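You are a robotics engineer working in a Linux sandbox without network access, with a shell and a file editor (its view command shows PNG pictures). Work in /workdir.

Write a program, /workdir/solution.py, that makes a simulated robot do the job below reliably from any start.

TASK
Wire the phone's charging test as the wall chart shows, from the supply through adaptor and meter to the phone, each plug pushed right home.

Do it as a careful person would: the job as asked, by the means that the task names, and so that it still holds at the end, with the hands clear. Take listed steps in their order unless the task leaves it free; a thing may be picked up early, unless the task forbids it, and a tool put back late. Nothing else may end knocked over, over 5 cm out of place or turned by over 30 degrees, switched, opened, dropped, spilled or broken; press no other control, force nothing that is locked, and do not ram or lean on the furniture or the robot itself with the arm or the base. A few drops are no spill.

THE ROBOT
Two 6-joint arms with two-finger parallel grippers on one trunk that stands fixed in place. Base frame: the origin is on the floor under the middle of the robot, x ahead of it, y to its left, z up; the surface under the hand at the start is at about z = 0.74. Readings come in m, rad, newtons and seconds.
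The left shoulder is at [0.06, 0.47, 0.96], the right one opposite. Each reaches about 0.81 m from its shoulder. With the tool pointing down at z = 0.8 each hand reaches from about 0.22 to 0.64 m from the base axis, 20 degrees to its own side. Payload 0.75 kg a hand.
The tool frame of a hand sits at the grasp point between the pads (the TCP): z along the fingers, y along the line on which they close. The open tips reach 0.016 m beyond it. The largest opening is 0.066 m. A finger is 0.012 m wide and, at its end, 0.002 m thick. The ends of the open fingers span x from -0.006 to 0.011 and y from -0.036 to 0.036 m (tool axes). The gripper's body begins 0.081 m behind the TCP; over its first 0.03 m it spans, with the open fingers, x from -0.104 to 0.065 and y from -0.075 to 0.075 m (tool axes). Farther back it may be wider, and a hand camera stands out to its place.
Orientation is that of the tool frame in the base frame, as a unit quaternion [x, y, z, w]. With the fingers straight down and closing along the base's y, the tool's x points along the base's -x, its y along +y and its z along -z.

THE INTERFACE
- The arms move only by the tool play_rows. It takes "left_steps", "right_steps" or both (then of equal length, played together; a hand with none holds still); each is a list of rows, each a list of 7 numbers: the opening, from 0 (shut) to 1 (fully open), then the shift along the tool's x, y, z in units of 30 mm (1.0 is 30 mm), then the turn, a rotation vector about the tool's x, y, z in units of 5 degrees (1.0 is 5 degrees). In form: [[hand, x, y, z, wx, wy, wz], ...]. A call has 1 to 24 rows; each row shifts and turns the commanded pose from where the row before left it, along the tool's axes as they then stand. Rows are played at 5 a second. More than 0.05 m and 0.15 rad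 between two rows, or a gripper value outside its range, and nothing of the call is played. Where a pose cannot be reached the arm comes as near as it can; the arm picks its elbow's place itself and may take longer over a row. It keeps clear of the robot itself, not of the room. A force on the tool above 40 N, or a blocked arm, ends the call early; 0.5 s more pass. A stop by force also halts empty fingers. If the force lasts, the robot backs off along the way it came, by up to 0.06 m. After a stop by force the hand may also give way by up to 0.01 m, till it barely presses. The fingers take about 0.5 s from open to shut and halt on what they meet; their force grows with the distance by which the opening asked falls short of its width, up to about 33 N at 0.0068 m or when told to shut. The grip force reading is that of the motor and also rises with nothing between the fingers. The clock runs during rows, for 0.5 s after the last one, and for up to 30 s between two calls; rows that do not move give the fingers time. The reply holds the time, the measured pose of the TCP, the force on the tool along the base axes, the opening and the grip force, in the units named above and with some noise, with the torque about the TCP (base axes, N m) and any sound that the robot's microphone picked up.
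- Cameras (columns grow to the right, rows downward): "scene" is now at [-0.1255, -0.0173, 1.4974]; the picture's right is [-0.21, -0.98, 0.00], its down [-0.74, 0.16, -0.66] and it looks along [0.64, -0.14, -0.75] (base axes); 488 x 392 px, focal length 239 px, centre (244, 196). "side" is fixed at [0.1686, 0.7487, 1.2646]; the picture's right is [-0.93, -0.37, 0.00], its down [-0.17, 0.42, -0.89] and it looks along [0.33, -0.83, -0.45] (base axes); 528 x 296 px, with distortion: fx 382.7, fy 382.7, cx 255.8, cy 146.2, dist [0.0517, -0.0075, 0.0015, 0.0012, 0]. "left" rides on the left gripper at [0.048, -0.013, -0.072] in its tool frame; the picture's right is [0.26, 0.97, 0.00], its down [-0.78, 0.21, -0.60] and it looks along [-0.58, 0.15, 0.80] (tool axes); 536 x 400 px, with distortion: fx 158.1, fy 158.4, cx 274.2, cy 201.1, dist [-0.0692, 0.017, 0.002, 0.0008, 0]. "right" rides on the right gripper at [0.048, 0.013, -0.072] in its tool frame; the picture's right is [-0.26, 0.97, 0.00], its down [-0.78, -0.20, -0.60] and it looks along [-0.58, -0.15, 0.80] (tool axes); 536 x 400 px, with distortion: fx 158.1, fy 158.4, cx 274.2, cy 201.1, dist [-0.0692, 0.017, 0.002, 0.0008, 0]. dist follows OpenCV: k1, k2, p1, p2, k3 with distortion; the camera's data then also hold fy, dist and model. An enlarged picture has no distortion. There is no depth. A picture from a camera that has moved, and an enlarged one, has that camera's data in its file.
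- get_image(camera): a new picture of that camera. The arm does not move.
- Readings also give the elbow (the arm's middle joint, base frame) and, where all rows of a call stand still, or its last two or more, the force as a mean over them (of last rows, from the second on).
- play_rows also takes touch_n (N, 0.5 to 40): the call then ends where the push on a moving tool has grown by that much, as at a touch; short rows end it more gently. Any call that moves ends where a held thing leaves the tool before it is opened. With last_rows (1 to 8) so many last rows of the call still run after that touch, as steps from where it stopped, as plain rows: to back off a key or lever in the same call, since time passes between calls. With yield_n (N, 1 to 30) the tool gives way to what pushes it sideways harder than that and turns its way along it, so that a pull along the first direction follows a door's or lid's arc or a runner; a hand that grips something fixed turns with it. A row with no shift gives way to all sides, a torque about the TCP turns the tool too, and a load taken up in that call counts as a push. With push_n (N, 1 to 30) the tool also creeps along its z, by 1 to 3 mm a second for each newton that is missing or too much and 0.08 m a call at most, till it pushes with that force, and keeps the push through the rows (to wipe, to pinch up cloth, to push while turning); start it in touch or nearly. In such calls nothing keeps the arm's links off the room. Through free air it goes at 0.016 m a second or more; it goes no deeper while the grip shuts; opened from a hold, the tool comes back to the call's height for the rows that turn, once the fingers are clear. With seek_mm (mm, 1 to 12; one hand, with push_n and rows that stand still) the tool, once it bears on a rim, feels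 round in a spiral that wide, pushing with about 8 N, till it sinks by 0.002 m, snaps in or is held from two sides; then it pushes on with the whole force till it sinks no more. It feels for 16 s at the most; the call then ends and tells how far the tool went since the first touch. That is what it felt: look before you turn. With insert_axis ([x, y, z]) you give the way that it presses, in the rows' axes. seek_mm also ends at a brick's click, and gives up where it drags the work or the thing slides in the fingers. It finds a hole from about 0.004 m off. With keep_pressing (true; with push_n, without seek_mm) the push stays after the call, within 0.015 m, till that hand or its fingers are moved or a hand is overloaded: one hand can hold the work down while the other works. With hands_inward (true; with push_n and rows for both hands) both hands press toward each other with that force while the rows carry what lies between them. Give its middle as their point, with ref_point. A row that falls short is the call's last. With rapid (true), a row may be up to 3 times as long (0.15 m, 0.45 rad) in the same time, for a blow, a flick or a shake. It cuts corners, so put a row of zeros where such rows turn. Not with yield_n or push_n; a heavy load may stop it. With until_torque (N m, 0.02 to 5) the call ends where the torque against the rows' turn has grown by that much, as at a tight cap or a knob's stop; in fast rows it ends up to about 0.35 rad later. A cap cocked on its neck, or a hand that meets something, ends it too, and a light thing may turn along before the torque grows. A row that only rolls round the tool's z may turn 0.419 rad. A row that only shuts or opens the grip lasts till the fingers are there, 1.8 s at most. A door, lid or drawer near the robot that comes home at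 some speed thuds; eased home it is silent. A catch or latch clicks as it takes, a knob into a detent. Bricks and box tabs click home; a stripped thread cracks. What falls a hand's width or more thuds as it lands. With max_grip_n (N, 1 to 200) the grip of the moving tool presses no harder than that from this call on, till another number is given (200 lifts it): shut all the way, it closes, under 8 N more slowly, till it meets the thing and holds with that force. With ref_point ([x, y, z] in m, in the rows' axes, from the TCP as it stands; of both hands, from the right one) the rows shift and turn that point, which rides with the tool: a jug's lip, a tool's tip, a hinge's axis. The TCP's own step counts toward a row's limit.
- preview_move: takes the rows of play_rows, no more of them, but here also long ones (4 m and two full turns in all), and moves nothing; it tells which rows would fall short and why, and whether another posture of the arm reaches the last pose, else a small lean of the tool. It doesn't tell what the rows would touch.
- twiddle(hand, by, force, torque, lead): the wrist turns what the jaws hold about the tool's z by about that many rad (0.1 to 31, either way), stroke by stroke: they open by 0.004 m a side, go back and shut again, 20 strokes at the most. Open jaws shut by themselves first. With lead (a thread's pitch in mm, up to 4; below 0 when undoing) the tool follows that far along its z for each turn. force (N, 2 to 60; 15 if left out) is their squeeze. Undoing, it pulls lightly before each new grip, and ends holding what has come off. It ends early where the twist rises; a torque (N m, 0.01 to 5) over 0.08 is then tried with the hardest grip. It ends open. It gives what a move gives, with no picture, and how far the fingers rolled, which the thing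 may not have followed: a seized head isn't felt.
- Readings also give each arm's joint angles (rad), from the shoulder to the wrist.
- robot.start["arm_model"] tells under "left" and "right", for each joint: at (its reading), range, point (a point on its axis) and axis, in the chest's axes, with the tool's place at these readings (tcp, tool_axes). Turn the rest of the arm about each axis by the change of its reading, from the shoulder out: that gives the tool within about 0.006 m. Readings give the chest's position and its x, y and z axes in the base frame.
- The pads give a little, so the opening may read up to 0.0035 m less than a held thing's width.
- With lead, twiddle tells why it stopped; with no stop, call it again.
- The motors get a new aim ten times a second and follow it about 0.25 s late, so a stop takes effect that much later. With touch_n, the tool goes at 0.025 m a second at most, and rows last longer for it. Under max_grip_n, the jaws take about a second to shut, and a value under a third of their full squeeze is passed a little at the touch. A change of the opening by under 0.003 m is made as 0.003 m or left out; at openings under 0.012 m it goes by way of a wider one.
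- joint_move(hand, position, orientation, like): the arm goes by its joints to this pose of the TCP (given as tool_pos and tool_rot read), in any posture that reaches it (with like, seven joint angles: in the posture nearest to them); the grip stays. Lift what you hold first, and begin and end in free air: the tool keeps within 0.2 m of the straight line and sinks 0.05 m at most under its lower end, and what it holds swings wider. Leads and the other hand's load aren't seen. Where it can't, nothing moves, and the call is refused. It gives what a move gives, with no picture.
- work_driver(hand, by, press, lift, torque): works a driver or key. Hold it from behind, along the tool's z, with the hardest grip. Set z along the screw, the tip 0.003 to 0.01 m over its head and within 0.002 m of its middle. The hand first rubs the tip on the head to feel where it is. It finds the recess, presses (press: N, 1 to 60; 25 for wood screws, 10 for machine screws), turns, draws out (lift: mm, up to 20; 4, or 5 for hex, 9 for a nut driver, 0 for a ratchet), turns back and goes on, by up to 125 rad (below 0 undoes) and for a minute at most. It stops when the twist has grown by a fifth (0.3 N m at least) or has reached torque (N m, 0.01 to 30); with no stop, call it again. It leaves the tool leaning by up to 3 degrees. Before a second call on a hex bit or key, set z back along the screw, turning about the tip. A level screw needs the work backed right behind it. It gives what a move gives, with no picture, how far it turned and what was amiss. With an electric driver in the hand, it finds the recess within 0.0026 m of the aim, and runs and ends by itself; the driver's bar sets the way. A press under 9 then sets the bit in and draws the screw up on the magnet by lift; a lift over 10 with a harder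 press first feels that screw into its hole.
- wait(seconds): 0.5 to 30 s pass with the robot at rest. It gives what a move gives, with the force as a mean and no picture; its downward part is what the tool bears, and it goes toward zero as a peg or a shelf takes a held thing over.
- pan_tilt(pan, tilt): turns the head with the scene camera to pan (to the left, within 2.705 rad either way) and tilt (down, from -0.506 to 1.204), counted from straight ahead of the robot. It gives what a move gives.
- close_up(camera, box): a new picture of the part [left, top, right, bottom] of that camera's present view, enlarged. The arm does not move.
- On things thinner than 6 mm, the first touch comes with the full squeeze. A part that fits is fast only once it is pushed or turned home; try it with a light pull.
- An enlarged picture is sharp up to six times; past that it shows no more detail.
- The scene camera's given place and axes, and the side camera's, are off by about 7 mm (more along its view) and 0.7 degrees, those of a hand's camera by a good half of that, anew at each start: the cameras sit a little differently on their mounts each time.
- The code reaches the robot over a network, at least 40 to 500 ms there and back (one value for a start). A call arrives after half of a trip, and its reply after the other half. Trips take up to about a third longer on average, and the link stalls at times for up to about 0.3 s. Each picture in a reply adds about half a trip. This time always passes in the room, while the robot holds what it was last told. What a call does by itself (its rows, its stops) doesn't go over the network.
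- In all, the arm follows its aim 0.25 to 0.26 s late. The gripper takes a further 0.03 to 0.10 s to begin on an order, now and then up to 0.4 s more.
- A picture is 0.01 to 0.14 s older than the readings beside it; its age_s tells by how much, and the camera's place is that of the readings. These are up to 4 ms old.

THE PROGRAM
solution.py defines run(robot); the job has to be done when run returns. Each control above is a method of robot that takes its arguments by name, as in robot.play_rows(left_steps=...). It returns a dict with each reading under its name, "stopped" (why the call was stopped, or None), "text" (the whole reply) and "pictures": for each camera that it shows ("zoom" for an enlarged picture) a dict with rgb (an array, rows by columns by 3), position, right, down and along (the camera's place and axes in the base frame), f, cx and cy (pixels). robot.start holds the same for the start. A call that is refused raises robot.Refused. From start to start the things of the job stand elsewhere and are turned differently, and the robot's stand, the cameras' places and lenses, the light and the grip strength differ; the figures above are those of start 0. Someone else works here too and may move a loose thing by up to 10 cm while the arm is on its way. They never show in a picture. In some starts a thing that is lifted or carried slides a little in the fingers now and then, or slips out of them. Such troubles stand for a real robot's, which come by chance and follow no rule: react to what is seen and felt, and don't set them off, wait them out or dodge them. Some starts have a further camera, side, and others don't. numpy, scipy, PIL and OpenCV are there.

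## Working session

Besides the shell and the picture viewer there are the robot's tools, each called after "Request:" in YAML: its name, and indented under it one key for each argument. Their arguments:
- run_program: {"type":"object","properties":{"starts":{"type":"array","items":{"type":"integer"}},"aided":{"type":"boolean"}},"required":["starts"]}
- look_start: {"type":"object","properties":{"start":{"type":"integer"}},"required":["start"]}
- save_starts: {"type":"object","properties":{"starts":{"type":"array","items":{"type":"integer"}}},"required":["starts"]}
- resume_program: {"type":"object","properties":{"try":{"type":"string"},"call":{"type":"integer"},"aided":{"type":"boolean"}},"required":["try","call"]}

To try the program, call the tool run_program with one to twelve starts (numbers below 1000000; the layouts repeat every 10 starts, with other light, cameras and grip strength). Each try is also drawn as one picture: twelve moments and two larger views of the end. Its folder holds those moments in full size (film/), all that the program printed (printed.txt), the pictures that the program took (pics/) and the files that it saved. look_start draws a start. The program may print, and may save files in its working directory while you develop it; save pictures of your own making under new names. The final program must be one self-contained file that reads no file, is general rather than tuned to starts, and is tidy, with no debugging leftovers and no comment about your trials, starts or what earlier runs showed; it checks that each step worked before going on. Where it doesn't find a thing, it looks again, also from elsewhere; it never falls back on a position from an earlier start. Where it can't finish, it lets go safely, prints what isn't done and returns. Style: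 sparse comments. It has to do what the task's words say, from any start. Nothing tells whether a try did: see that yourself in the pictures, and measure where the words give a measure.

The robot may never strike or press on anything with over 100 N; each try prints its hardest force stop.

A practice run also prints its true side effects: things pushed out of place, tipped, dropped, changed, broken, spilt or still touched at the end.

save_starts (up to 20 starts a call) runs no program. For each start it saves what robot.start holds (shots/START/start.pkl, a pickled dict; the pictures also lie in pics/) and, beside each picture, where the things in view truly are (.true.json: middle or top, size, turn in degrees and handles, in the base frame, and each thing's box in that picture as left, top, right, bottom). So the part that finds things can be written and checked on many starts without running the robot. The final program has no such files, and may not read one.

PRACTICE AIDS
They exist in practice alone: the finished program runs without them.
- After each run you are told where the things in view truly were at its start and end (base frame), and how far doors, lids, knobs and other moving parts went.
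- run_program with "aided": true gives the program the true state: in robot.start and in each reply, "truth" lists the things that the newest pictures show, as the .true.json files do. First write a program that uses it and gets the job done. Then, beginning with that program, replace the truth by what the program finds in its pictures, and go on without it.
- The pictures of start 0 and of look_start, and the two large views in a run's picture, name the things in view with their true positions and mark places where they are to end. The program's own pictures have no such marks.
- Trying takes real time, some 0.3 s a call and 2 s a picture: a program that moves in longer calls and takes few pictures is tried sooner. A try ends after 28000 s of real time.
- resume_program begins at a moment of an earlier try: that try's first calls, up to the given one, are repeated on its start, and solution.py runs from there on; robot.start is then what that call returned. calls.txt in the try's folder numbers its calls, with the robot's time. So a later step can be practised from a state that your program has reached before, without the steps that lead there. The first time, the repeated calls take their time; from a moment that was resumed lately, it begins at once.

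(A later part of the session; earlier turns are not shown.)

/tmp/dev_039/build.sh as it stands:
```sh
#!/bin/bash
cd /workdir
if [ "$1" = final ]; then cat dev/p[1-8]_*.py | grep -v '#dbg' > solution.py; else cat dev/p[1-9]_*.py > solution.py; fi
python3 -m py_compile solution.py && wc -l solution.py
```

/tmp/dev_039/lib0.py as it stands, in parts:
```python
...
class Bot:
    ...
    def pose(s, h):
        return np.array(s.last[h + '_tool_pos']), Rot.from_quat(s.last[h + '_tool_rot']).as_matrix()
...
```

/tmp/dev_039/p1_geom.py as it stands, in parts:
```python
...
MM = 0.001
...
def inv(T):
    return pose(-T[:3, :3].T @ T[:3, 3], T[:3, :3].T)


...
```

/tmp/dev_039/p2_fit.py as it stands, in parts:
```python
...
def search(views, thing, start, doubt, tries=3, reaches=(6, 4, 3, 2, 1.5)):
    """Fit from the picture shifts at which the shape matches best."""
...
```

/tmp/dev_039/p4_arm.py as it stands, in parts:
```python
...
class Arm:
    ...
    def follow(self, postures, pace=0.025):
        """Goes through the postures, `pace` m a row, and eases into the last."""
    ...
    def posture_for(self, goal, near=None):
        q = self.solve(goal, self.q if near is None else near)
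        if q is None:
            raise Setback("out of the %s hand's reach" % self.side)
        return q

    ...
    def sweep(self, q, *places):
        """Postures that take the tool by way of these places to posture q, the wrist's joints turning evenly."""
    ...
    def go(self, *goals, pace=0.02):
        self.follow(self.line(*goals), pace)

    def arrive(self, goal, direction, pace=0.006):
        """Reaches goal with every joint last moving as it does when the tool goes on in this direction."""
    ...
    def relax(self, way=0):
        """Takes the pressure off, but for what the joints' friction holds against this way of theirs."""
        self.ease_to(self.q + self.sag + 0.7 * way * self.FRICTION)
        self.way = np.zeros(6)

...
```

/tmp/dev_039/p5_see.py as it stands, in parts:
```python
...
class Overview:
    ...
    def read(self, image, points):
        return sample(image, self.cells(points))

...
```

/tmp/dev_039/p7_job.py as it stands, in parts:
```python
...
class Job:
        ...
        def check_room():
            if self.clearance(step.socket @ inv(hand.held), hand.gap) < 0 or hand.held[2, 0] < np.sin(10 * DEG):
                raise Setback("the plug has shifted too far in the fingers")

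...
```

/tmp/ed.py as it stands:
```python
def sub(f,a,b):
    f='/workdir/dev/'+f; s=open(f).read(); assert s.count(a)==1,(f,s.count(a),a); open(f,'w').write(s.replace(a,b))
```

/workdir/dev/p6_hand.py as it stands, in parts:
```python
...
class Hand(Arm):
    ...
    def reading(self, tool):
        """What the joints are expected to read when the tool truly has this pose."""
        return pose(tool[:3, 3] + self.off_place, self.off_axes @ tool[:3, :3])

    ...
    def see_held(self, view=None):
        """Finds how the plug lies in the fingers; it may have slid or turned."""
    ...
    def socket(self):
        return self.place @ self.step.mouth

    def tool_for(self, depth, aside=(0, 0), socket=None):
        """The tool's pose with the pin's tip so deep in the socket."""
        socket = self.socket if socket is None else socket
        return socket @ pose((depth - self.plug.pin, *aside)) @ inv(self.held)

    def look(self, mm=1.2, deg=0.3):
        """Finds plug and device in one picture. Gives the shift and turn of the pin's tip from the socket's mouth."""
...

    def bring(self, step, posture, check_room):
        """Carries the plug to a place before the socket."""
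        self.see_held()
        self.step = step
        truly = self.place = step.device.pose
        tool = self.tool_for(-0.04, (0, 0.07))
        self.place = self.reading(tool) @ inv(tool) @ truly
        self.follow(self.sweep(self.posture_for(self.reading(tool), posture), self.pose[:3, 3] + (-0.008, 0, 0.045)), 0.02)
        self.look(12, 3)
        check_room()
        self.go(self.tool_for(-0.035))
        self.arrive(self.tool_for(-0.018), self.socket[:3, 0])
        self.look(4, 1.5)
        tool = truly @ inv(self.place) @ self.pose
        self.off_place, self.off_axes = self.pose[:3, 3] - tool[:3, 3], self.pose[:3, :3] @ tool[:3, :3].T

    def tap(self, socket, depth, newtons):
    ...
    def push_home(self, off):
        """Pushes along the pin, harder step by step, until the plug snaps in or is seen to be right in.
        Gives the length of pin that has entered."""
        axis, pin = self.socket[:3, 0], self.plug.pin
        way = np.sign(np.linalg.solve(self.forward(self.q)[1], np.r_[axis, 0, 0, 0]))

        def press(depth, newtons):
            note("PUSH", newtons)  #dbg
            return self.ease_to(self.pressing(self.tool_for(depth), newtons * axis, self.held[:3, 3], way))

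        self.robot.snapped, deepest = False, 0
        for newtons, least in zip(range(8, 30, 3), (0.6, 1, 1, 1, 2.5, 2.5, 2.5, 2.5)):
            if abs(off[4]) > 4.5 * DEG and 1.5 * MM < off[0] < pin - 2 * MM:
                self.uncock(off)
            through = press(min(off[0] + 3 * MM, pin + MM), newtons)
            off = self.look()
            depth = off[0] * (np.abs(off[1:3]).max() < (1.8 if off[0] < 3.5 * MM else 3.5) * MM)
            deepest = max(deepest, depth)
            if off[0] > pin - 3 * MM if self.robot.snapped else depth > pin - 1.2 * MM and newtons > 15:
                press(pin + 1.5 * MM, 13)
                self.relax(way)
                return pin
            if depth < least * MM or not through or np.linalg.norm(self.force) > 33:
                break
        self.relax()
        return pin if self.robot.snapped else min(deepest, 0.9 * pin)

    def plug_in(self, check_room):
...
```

View /tmp/m.png

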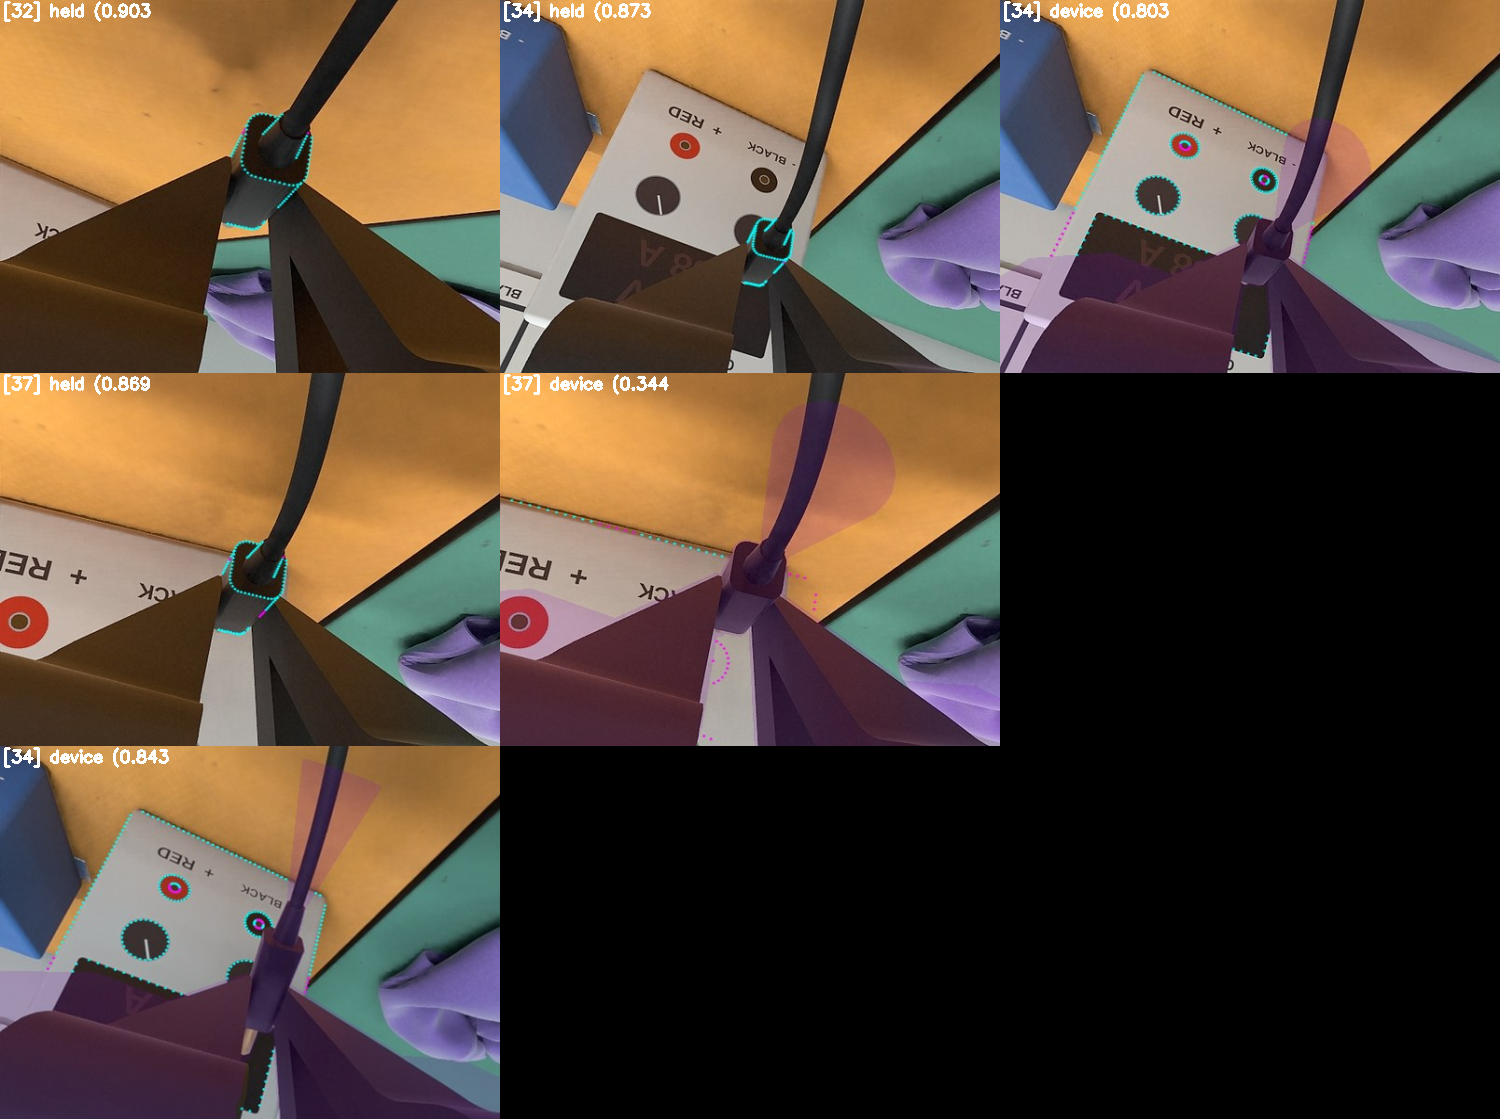

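```bash
cd /workdir && cat > /tmp/st.py <<'E'
import re,glob,numpy as np
rows=[]
for f in sorted(glob.glob('runs/03[5-9]_*/log.txt')):
    L=open(f).read().split('\n')
    far=None
    for l in L:
        if '=====' in l: far=None
        m=re.search(r'OFF \[([^\]]*)\] \[([^\]]*)\]',l)
        if m:
            p=np.array(m.group(1).split(),float); r=np.array(m.group(2).split(),float)
            if p[2]>40: far=(p,r)
            elif far is not None:
                rows.append((np.linalg.norm(far[1]),np.linalg.norm(p-(-18,0,0)),np.linalg.norm(r),p[0],f[5:18],l[:6])); far=None
a=np.array([r[:4] for r in rows])
print(len(a))
for lo,hi in ((0,2),(2,4),(4,6),(6,8),(8,12),(12,90)):
    k=(a[:,0]>=lo)&(a[:,0]<hi)
    if k.any(): print(lo,hi,k.sum(),'pos',np.percentile(a[k,1],[50,90,100]).round(1),'rot',np.percentile(a[k,2],[50,90,100]).round(1),'nearest',a[k,3].max())
for r in sorted(rows,key=lambda r:-r[1])[:8]: print(np.round(r[:4],1),r[4:])
E
python3 /tmp/st.py
```

```text
292
0 2 151 pos [4.2 8.1 9.7] rot [1.2 2.1 4.2] nearest -11.5
2 4 100 pos [ 4.4  6.9 10.6] rot [1.3 2.6 5.5] nearest -12.6
4 6 15 pos [4.6 6.2 7.8] rot [1.  3.6 4.9] nearest -12.5
6 8 21 pos [ 7.1 10.5 12. ] rot [0.9 1.8 2.2] nearest -12.1
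8 12 3 pos [3.9 5.3 5.7] rot [1.3 1.7 1.8] nearest -16.2
12 90 2 pos [ 9.8 12.3 12.9] rot [ 8.3 13.8 15.1] nearest -15.6
[ 15.5  12.9  15.1 -24.7] ('038_start81/l', '[114] ')
[  6.5  12.    2.2 -19.2] ('037_start50/l', '[37] O')
[  7.2  10.6   0.7 -21.2] ('037_start90/l', '[37] O')
[  2.3  10.6   3.  -13.7] ('038_start81/l', '[327] ')
[  6.8  10.5   0.8 -18.3] ('038_start50/l', '[37] O')
[  6.8  10.    0.7 -12.4] ('038_start81/l', '[154] ')
[  1.5   9.7   1.  -14.7] ('038_start50/l', '[79] O')
[  6.9   9.6   0.7 -21.2] ('038_start90/l', '[37] O')
```

```bash
cd /workdir && python3 - <<'E'
exec(open('/tmp/ed.py').read())
sub('p6_hand.py', '''    def bring(self, step, posture, check_room):
        """Carries the plug to a place before the socket."""
        self.see_held()
        self.step = step
        truly = self.place = step.device.pose
        tool = self.tool_for(-0.04, (0, 0.07))
        self.place = self.reading(tool) @ inv(tool) @ truly
        self.follow(self.sweep(self.posture_for(self.reading(tool), posture), self.pose[:3, 3] + (-0.008, 0, 0.045)), 0.02)
        self.look(12, 3)
        check_room()
        self.go(self.tool_for(-0.035))
        self.arrive(self.tool_for(-0.018), self.socket[:3, 0])
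        self.look(4, 1.5)
        tool = truly @ inv(self.place) @ self.pose
        self.off_place, self.off_axes = self.pose[:3, 3] - tool[:3, 3], self.pose[:3, :3] @ tool[:3, :3].T
''', '''    def head_for(self, depth, aside=(0, 0)):
        """The pose to go to for this place of the pin's tip; the device is expected where it will seem to be from there."""
        tool = self.tool_for(depth, aside, self.step.socket)
        self.place = self.reading(tool) @ inv(tool) @ self.step.device.pose
        return self.reading(tool)

    def take_bearings(self, mm, deg):
        """Learns from a look at the device how far the readings are off."""
        self.look(mm, deg)
        tool = self.step.device.pose @ inv(self.place) @ self.pose
        self.off_place, self.off_axes = self.pose[:3, 3] - tool[:3, 3], self.pose[:3, :3] @ tool[:3, :3].T

    def bring(self, step, posture, check_room):
        """Carries the plug to a place before the socket."""
        self.see_held()
        self.step = step
        posture = self.posture_for(self.head_for(-0.04, (0, 0.07)), posture)
        self.follow(self.sweep(posture, self.pose[:3, 3] + (-0.008, 0, 0.045)), 0.02)
        self.take_bearings(12, 3)
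        check_room()
        self.go(self.head_for(-0.035))
        self.arrive(self.head_for(-0.018), self.socket[:3, 0])
        self.take_bearings(4, 1.5)
''')
sub('p6_hand.py', '''            if off[0] > pin - 3 * MM if self.robot.snapped else depth > pin - 1.2 * MM and newtons > 15:
                press(pin + 1.5 * MM, 13)
                self.relax(way)
                return pin
            if depth < least * MM or not through or np.linalg.norm(self.force) > 33:
                break
        self.relax()
        return pin if self.robot.snapped else min(deepest, 0.9 * pin)
''', '''            home = off[0] > pin - 3 * MM if self.robot.snapped else depth > pin - 1.2 * MM and newtons > 15
            if home or depth < least * MM or not through or np.linalg.norm(self.force) > 33:
                break
        if not home:
            self.relax()
            if not self.robot.snapped:
                return min(deepest, 0.9 * pin)
        press(pin + 1.5 * MM, 13)
        self.relax(way)
        return pin
''')
E
dev/build.sh; cat dev/p3_model.py
```

```text
1880 solution.py


# ---------------------------------------------------------------- what the things look like

MAT, RIM, HOLE = (215, 135, 50), (155, 145, 140), (52, 33, 14)
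BLUE, YELLOW, WHITE = (42, 64, 112), (158, 120, 9), (192, 182, 172)
RED, BLACK, GREY = (165, 32, 18), (36, 25, 18), (100, 100, 85)
TABLE, SOCKET_HEIGHT = 0.74, 42.4 * MM


def silhouette(low, high, radius, eye, colours, tag="case", gap=4 * MM, ways=(0, 1, 2)):
    """Outline of a box with rounded edges as seen from eye."""
    low, high = np.array(low, float), np.array(high, float)
    lines = []
    for k in ways:
        i, j = (k + 1) % 3, (k + 2) % 3
        for si, sj in ((1, 1), (1, -1), (-1, 1), (-1, -1)):
            core = np.array([high[n] - radius if s > 0 else low[n] + radius for n, s in ((i, si), (j, sj))])
            to_eye = eye[[i, j]] - core
            turn = np.arccos(min(radius / np.linalg.norm(to_eye), 1))
            for angle in np.arctan2(to_eye[1], to_eye[0]) + np.array([turn, -turn]):
                out = np.zeros(3)
                out[[i, j]] = np.cos(angle), np.sin(angle)
                if out[i] * si >= 0 and out[j] * sj >= 0:
                    a, b = np.zeros((2, 3))
                    a[[i, j]] = b[[i, j]] = core + radius * out[[i, j]]
                    a[k], b[k] = low[k] + radius, high[k] - radius
                    lines.append(line(a, b, out, colours, tag=tag, gap=gap))
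    return sum(lines, edges(np.zeros((0, 3)), X, Y))


def slot(centre, wide, high, face, tag):
    return frame_of(centre, wide, high, (HOLE, RIM, face), 0.6 * MM, tag, gap=0.8 * MM)


def jack(centre, radius, ring, face, tag, inner=2.75 * MM):
    return (circle(centre, inner, (HOLE, RIM, ring), 0.6 * MM, tag, 16)
            + circle(centre, radius, (ring, RIM, face) if face is BLUE else (ring, face), 0.6 * MM * (face is BLUE), tag))


class Solid:
    """A convex body that hides what lies behind it."""

    def __init__(self, corners):
        self.corners = np.asarray(corners)
        self.planes = np.unique(np.round(ConvexHull(self.corners).equations, 6), axis=0)

    def hides(self, points, eye, margin=0.4 * MM):
        here = points @ self.planes[:, :3].T + self.planes[:, 3] - margin
        there = self.planes[:, :3] @ eye + self.planes[:, 3] - margin
        cut = here / np.where(np.abs(here - there) > 1e-9, here - there, 1e-9)
        enter = np.where(here > 0, np.where(there > 0, 2, cut), 0).max(1)
        return enter < np.where((here <= 0) & (there > 0), cut, 1).min(1)


class Tube(Solid):
    """A bar along x. Each end is (x, width, height, corner radius) in mm."""

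    def __init__(self, back, front, flats=3):
        quarter = np.r_[np.zeros(flats), np.linspace(0, np.pi / 2, 7), np.full(flats, np.pi / 2)]
        reach_z = np.minimum((np.arange(len(quarter)) + 0.5) / (flats + 0.5), 1)
        reach_y = reach_z[::-1]

        def around(y, z):
            return np.stack([np.zeros(4 * len(y)), np.r_[y, -y[::-1], -y, y[::-1]], np.r_[z, z[::-1], -z, -z[::-1]]], 1)

        self.out = around(np.cos(quarter), np.sin(quarter))
        self.back, self.front = (MM * (x * X + around(reach_y * (w / 2 - r), reach_z * (h / 2 - r)) + r * self.out)
                                 for x, w, h, r in (back, front))
        self.run = np.cross(X, self.out)
        self.normal = unit(np.cross(self.run, self.front - self.back))
        self.corners = np.vstack([self.back, self.front])
        sides = np.c_[self.normal, -np.sum(self.normal * self.back, 1)]
        self.planes = np.vstack([sides, [-1, 0, 0, back[0] * MM], [1, 0, 0, -front[0] * MM]])
        self.spaced = np.linalg.norm(self.back - np.roll(self.back, 1, 0), axis=1) > 1e-5

    def outline(self, eye, colours, tag, ends=(True, True), count=16):
        facing = np.sum(self.normal * (eye - self.back), 1)
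        parts = []
        for i in np.flatnonzero(facing * np.roll(facing, 1) < 0):
            share = facing[i] / (facing[i] - facing[i - 1])
            a, b, out = (v[i] + share * (v[i - 1] - v[i]) for v in (self.back, self.front, self.normal))
            parts.append(edges(a + np.outer(np.linspace(0.06, 0.94, count), b - a), unit(b - a), out, colours, tag=tag))
        for ring, way, wanted in ((self.back, -X, ends[0]), (self.front, X, ends[1])):
            open_end = way @ (eye - ring[0]) > 0
            across = self.normal if open_end else np.tile(way, (len(ring), 1))
            rim = self.spaced & wanted & ((facing > 0) != open_end)
            crease = self.spaced & wanted & open_end & (facing > 0)
            parts.append(edges(ring[rim], self.run[rim], across[rim], colours, tag=tag))
            parts.append(edges(ring[crease], self.run[crease], across[crease], tag="crease"))
        return sum(parts[1:], parts[0])


def mean_over(zone):
    return zone / zone.sum()


class Thing:
    size_doubt = np.zeros((0, 0))

    def stretch(self, part, size):
        return 0


class Box(Thing):
    """A device. Its frame stands on the table under the middle of its front, x pointing into it."""

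    def __init__(self, name, size, radius, colour, foot, sockets, marks=()):
        self.name, self.radius, self.colour, self.foot, self.plugs = name, radius * MM, colour, foot, {}
        self.low, self.high = MM * np.array([0, -size[1] / 2, 1]), MM * np.array([size[0], size[1] / 2, size[2]])
        self.sockets = {label: np.array([0, y * MM, SOCKET_HEIGHT]) for label, (y, _) in sockets.items()}
        marks = [draw(self.sockets[label], colour, label) for label, (_, draw) in sockets.items()] + list(marks)
        self.marks = sum(marks[1:], marks[0])

    def edges(self, T):
        eye = inv(T)[:3, 3]
        case = silhouette(self.low, self.high, self.radius, eye, (self.colour, MAT), gap=3 * MM)
        low, high = case.at[:, 2] < 5 * MM, case.at[:, 2] > self.high[2] - self.radius
        foot, top = case[low], case[high]
        whole = (case[~low & ~high] + edges(foot.at, foot.along, foot.across, (self.colour, self.foot), tag="foot")
                 + edges(top.at, top.along, top.across, tag="top") + self.marks)
        for label, plug in self.plugs.items():
            whole = whole[~plug.body.hides(whole.at - self.sockets[label], eye - self.sockets[label], MM)]
        return whole


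class Phone(Thing):
    """The phone on its stand, in a frame like a Box's."""

    name, FRAME, GLASS, MIRRORING = "phone", (80, 80, 105), (38, 38, 38), ((55, 45, 45), (115, 115, 112))

    def __init__(self):
        self.low, self.high = MM * np.array([0, -48, 0]), MM * np.array([160, 48, 50])
        self.sockets, self.plugs = {"IN": SOCKET_HEIGHT * Z}, {}
        self.width, self.length, self.stand = 73.5 * MM, 158 * MM, 59.5 * MM

    def edges(self, T):
        eye = inv(T)[:3, 3]
        upright = pose((0.5 * MM + self.length / 2) * X, np.array([Z, Y, -X]).T)
        plan = self.width / MM, self.length / MM, 9.0
        slab, slab_eye = Tube((38.2, *plan), (46.0, *plan), 6), carry(inv(upright), eye)
        case = slab.outline(slab_eye, None, "case", count=4)
        case = case[case.tag == "case"].moved(upright)
        block = (14.9 * MM, -self.stand / 2, 0.3 * MM), (0.12, self.stand / 2, 0.036), 1.2 * MM, eye
        stand = (silhouette(*block, ((29, 25, 25), (56, 35, 17)), "stand", 1.5 * MM, ways=(1,))
                 + silhouette(*block, ((32, 27, 26), (85, 55, 25)), "stand", 1.5 * MM, ways=(2,)))
        stand = stand[(stand.at[:, 0] < 0.019) & ~slab.hides(carry(inv(upright), stand.at), slab_eye, 2 * MM)]
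        ends = MM * np.array([[0.8, -24, 46.4], [0.8, 24, 46.4]])
        glass = (line(*ends, X, (self.FRAME, RIM, self.GLASS), 0.6 * MM, "glass")
                 + line(*ends, X, self.MIRRORING, tag="glass", gap=1.3 * MM))
        return (case[np.abs(case.at[:, 0] - 0.073) > 0.033] + stand + glass
                + narrow_slot(self.sockets["IN"], self.FRAME, "IN"))


def wide_slot(centre, face, tag):
    return slot(centre, 13.8 * MM, 6.25 * MM, face, tag)


def narrow_slot(centre, face, tag):
    return slot(centre, 10.15 * MM, 4.2 * MM, face, tag)


def make_devices():
    def jack_of(ring, radius):
        return lambda centre, face, tag: jack(centre, radius * MM, ring, face, tag)

    knobs = [circle(MM * np.array([0, y, 78.4]), 11.27 * MM, (BLACK, WHITE), tag="knob") for y in (-28, 28)]
    volts = frame_of(122.2 * MM * Z, 103.4 * MM, 45.2 * MM, (BLACK, WHITE), 0, "display", 2 * MM, 4 * MM)
    reading = frame_of(70.3 * MM * Z, 68.2 * MM, 20.8 * MM, (GREY, BLACK, YELLOW), MM, "display", 2 * MM)
    return [Box("supply", (200, 126.2, 155), 4.3, WHITE, (60, 34, 12),
                {"-": (25, jack_of(BLACK, 8.13)), "+": (-25, jack_of(RED, 8.13))}, knobs + [volts]),
            Box("adaptor", (89.2, 159, 76.8), 4.6, BLUE, (90, 52, 18),
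                {"-": (51.8, jack_of(BLACK, 8.63)), "+": (5, jack_of(RED, 8.63)), "OUT": (-49.8, wide_slot)}),
            Box("meter", (68.4, 114.2, 95.9), 4.85, YELLOW, (60, 34, 12),
                {"IN": (29.7, narrow_slot), "OUT": (-29.7, wide_slot)}, [reading]),
            Phone()]


class Plug(Thing):
    """Its frame lies in the middle of the body's front, x along the pin."""

    spacing, stray, tilt_doubt, least_match, least_support = 15, 0.05, (7, 6), 0.6, 0.6
    grip_heights = [5 * MM]

    def __init__(self, kind, width, height, length, pin, play, most_roll):
        self.play, self.most_roll = np.array(play) * MM, most_roll * DEG
        self.kind, self.width, self.height, self.length = kind, width * MM, height * MM, length * MM
        self.pin, self.lodges = pin[0] * MM, max(pin[0] / 2, 5) * MM
        self.body = Tube((-length, width, height, 2.7), (0, width, height, 2.7))
        self.sleeve = Tube((-length - 9.5, 4.6, 4.6, 2.3), (-length, 6.8, 6.8, 3.4))
        self.cord = Tube((-length - 35, 16, 16, 8), (-length - 9, 4, 4, 2))
        self.metal = Tube((0, *pin[1:]), pin)
        self.screen = None

    def __str__(self):
        return self.kind + " plug"

    def edges(self, T):
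        eye = inv(T)[:3, 3]
        body = self.body.outline(eye, None, "body", count=20)
        sleeve = self.sleeve.outline(eye, None, "sleeve", (False, False), 10)
        whole = (body[~self.sleeve.hides(body.at, eye) & ~self.cord.hides(body.at, eye)]
                 + sleeve[~self.body.hides(sleeve.at, eye)])
        if self.screen:
            # In the hand, only the front's edge tells how the plug is pitched, so it counts twice.
            whole.tag[whole.at[:, 0] == 0] = "front"
            whole = whole + whole[whole.tag == "front"]
            whole = whole[~self.screen(carry(T, whole.at))]
        return whole

    def match(self, x, y, own, bare):
        """Weighs its colour round the body's middle: about 1 over a plug with its cord behind it, far less elsewhere."""
        ahead, y = np.abs(x) - self.length / 2, np.abs(y)
        outside = np.maximum(ahead, y - self.width / 2)
        around = (outside > 5 * MM) & (outside < 10 * MM) & ((x > -self.length / 2) | (y > 7 * MM))
        tail = (np.abs(ahead - 22 * MM) < 7 * MM) & (y < 9 * MM)
        return own(mean_over(outside < 0) - mean_over(around)) + np.clip(own(-2 * np.sign(x) * mean_over(tail)), -0.15, 0.15)


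class Cord(Thing):
    """A piece of a lead's cord, in a frame like a plug's. Its bend is fitted; its height has to be felt."""

    width, height, length = 3.6 * MM, 3.6 * MM, 22 * MM
    spacing, stray, tilt_doubt, least_match, least_support = 7, 0.025, (0.1, 1), 0.25, 0.6
    most_roll, grip_heights, size_doubt = 0, MM * np.arange(0, -15, -3), np.array([[1.5 * MM]])
    body = Tube((-22, 3.6, 3.6, 1.8), (0, 3.6, 3.6, 1.8))

    def __str__(self):
        return "cord"

    def edges(self, T):
        return self.body.outline(inv(T)[:3, 3], None, "body", (False, False), 40)

    def stretch(self, part, size):
        return np.outer((2 * part.at[:, 0] / self.length + 1) ** 2 * size[0], Y)

    def match(self, x, y, own, bare):
        """The share of its colour along the middle, where the mat is bare to both sides."""
        along, y = np.abs(x) < 0.55 * self.length, np.abs(y)
        sides = bare(mean_over(along & (y > 4 * MM) & (y < 14 * MM)))
        thin = mean_over(along & (y < 1.4 * MM)) - 3 * mean_over(along & (y > 3.8 * MM) & (y < 5.5 * MM))
        return own(thin) * np.clip(10 * sides - 8.5, 0, 1)


class Blot(Thing):
    """A plug's outline in a picture that is bright where it has the plug's colour."""

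    def __init__(self, plug):
        self.plug, self.stretch = plug, plug.stretch

    def edges(self, T):
        whole, eye = self.plug.edges(T), inv(T)[:3, 3]
        backed = self.plug.body.hides(2 * whole.at - eye, eye)
        whole = whole[np.isin(whole.tag, ("body", "front")) | ((whole.tag == "sleeve") & ~backed)]
        whole.first[:] = -1
        return whole


class Seated(Thing):
    """A plug in its socket. A jack's ring has the colour of its test plug, so that plug's front is left out."""

    def __init__(self, plug):
        self.plug = plug

    def edges(self, T):
        whole = self.plug.edges(T)
        return whole[whole.at[:, 0] < -3 * MM] if self.plug is TEST else whole


TEST = Plug("test", 11, 11, 28, (16, 4, 4, 2), (0.8, 0.8), 6)
WIDE = Plug("wide", 17, 9, 24, (9, 12, 4.5, 0.3), (1.5, 1.0), 25)
NARROW = Plug("narrow", 12.7, 8.2, 23, (7, 8.6, 2.8, 0.3), (1.4, 0.9), 25)
CORD = Cord()
GRIP_POINT = pose(-11 * MM * X)
HALF_TURN = pose(axes=rot(np.pi * Z))


class Fingers(Thing):
    """The finger tips in the tool's frame."""

    TIP = np.array([[8.7, 0, 16.9], [8.7, 1.8, 16.9], [-1.2, 0, 16.5], [-1.2, 1.8, 16.5]])
    ROOT = np.array([[15.9, 3.6, -20], [15.9, 18.5, -20], [-14.1, 3.6, -20], [-14.1, 18.5, -20]])
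    KNUCKLE = np.array([[x, y, z] for x, y, z in ((17, 8, -24), (19, 30, -22), (20, 40, -30), (22, 42, -55), (22, 6, -55),
                                                  (-22, 6, -55), (-22, 42, -55), (-18, 40, -28))])

    def __init__(self, opening):
        def both(points):
            return [(MM * points + opening / 2 * Y) * (1, side, 1) for side in (1, -1)]

        self.corners = both(np.vstack([self.TIP, self.ROOT]))
        self.bodies = both(np.vstack([self.TIP, self.TIP + 1.6 * (self.ROOT - self.TIP)])) + both(self.KNUCKLE)

    def edges(self, T):
        eye, parts, colours = inv(T)[:3, 3], [], ((50, 35, 28), MAT)
        for side, (back_in, back_out, front_in, _, _, root_out, root_in, _) in zip((1, -1), self.corners):
            parts.append(line(back_out, (back_out + 3 * root_out) / 4, side * Y, colours, gap=MM))
            parts.append(line(back_in, back_out, Z, colours, gap=0.5 * MM))
            if side * (eye[1] - back_in[1]) < 6 * MM:
                parts += [line(back_in, front_in, Z, colours, gap=MM), line(front_in, root_in, -X, colours, gap=MM)]
        return sum(parts[1:], parts[0])
```

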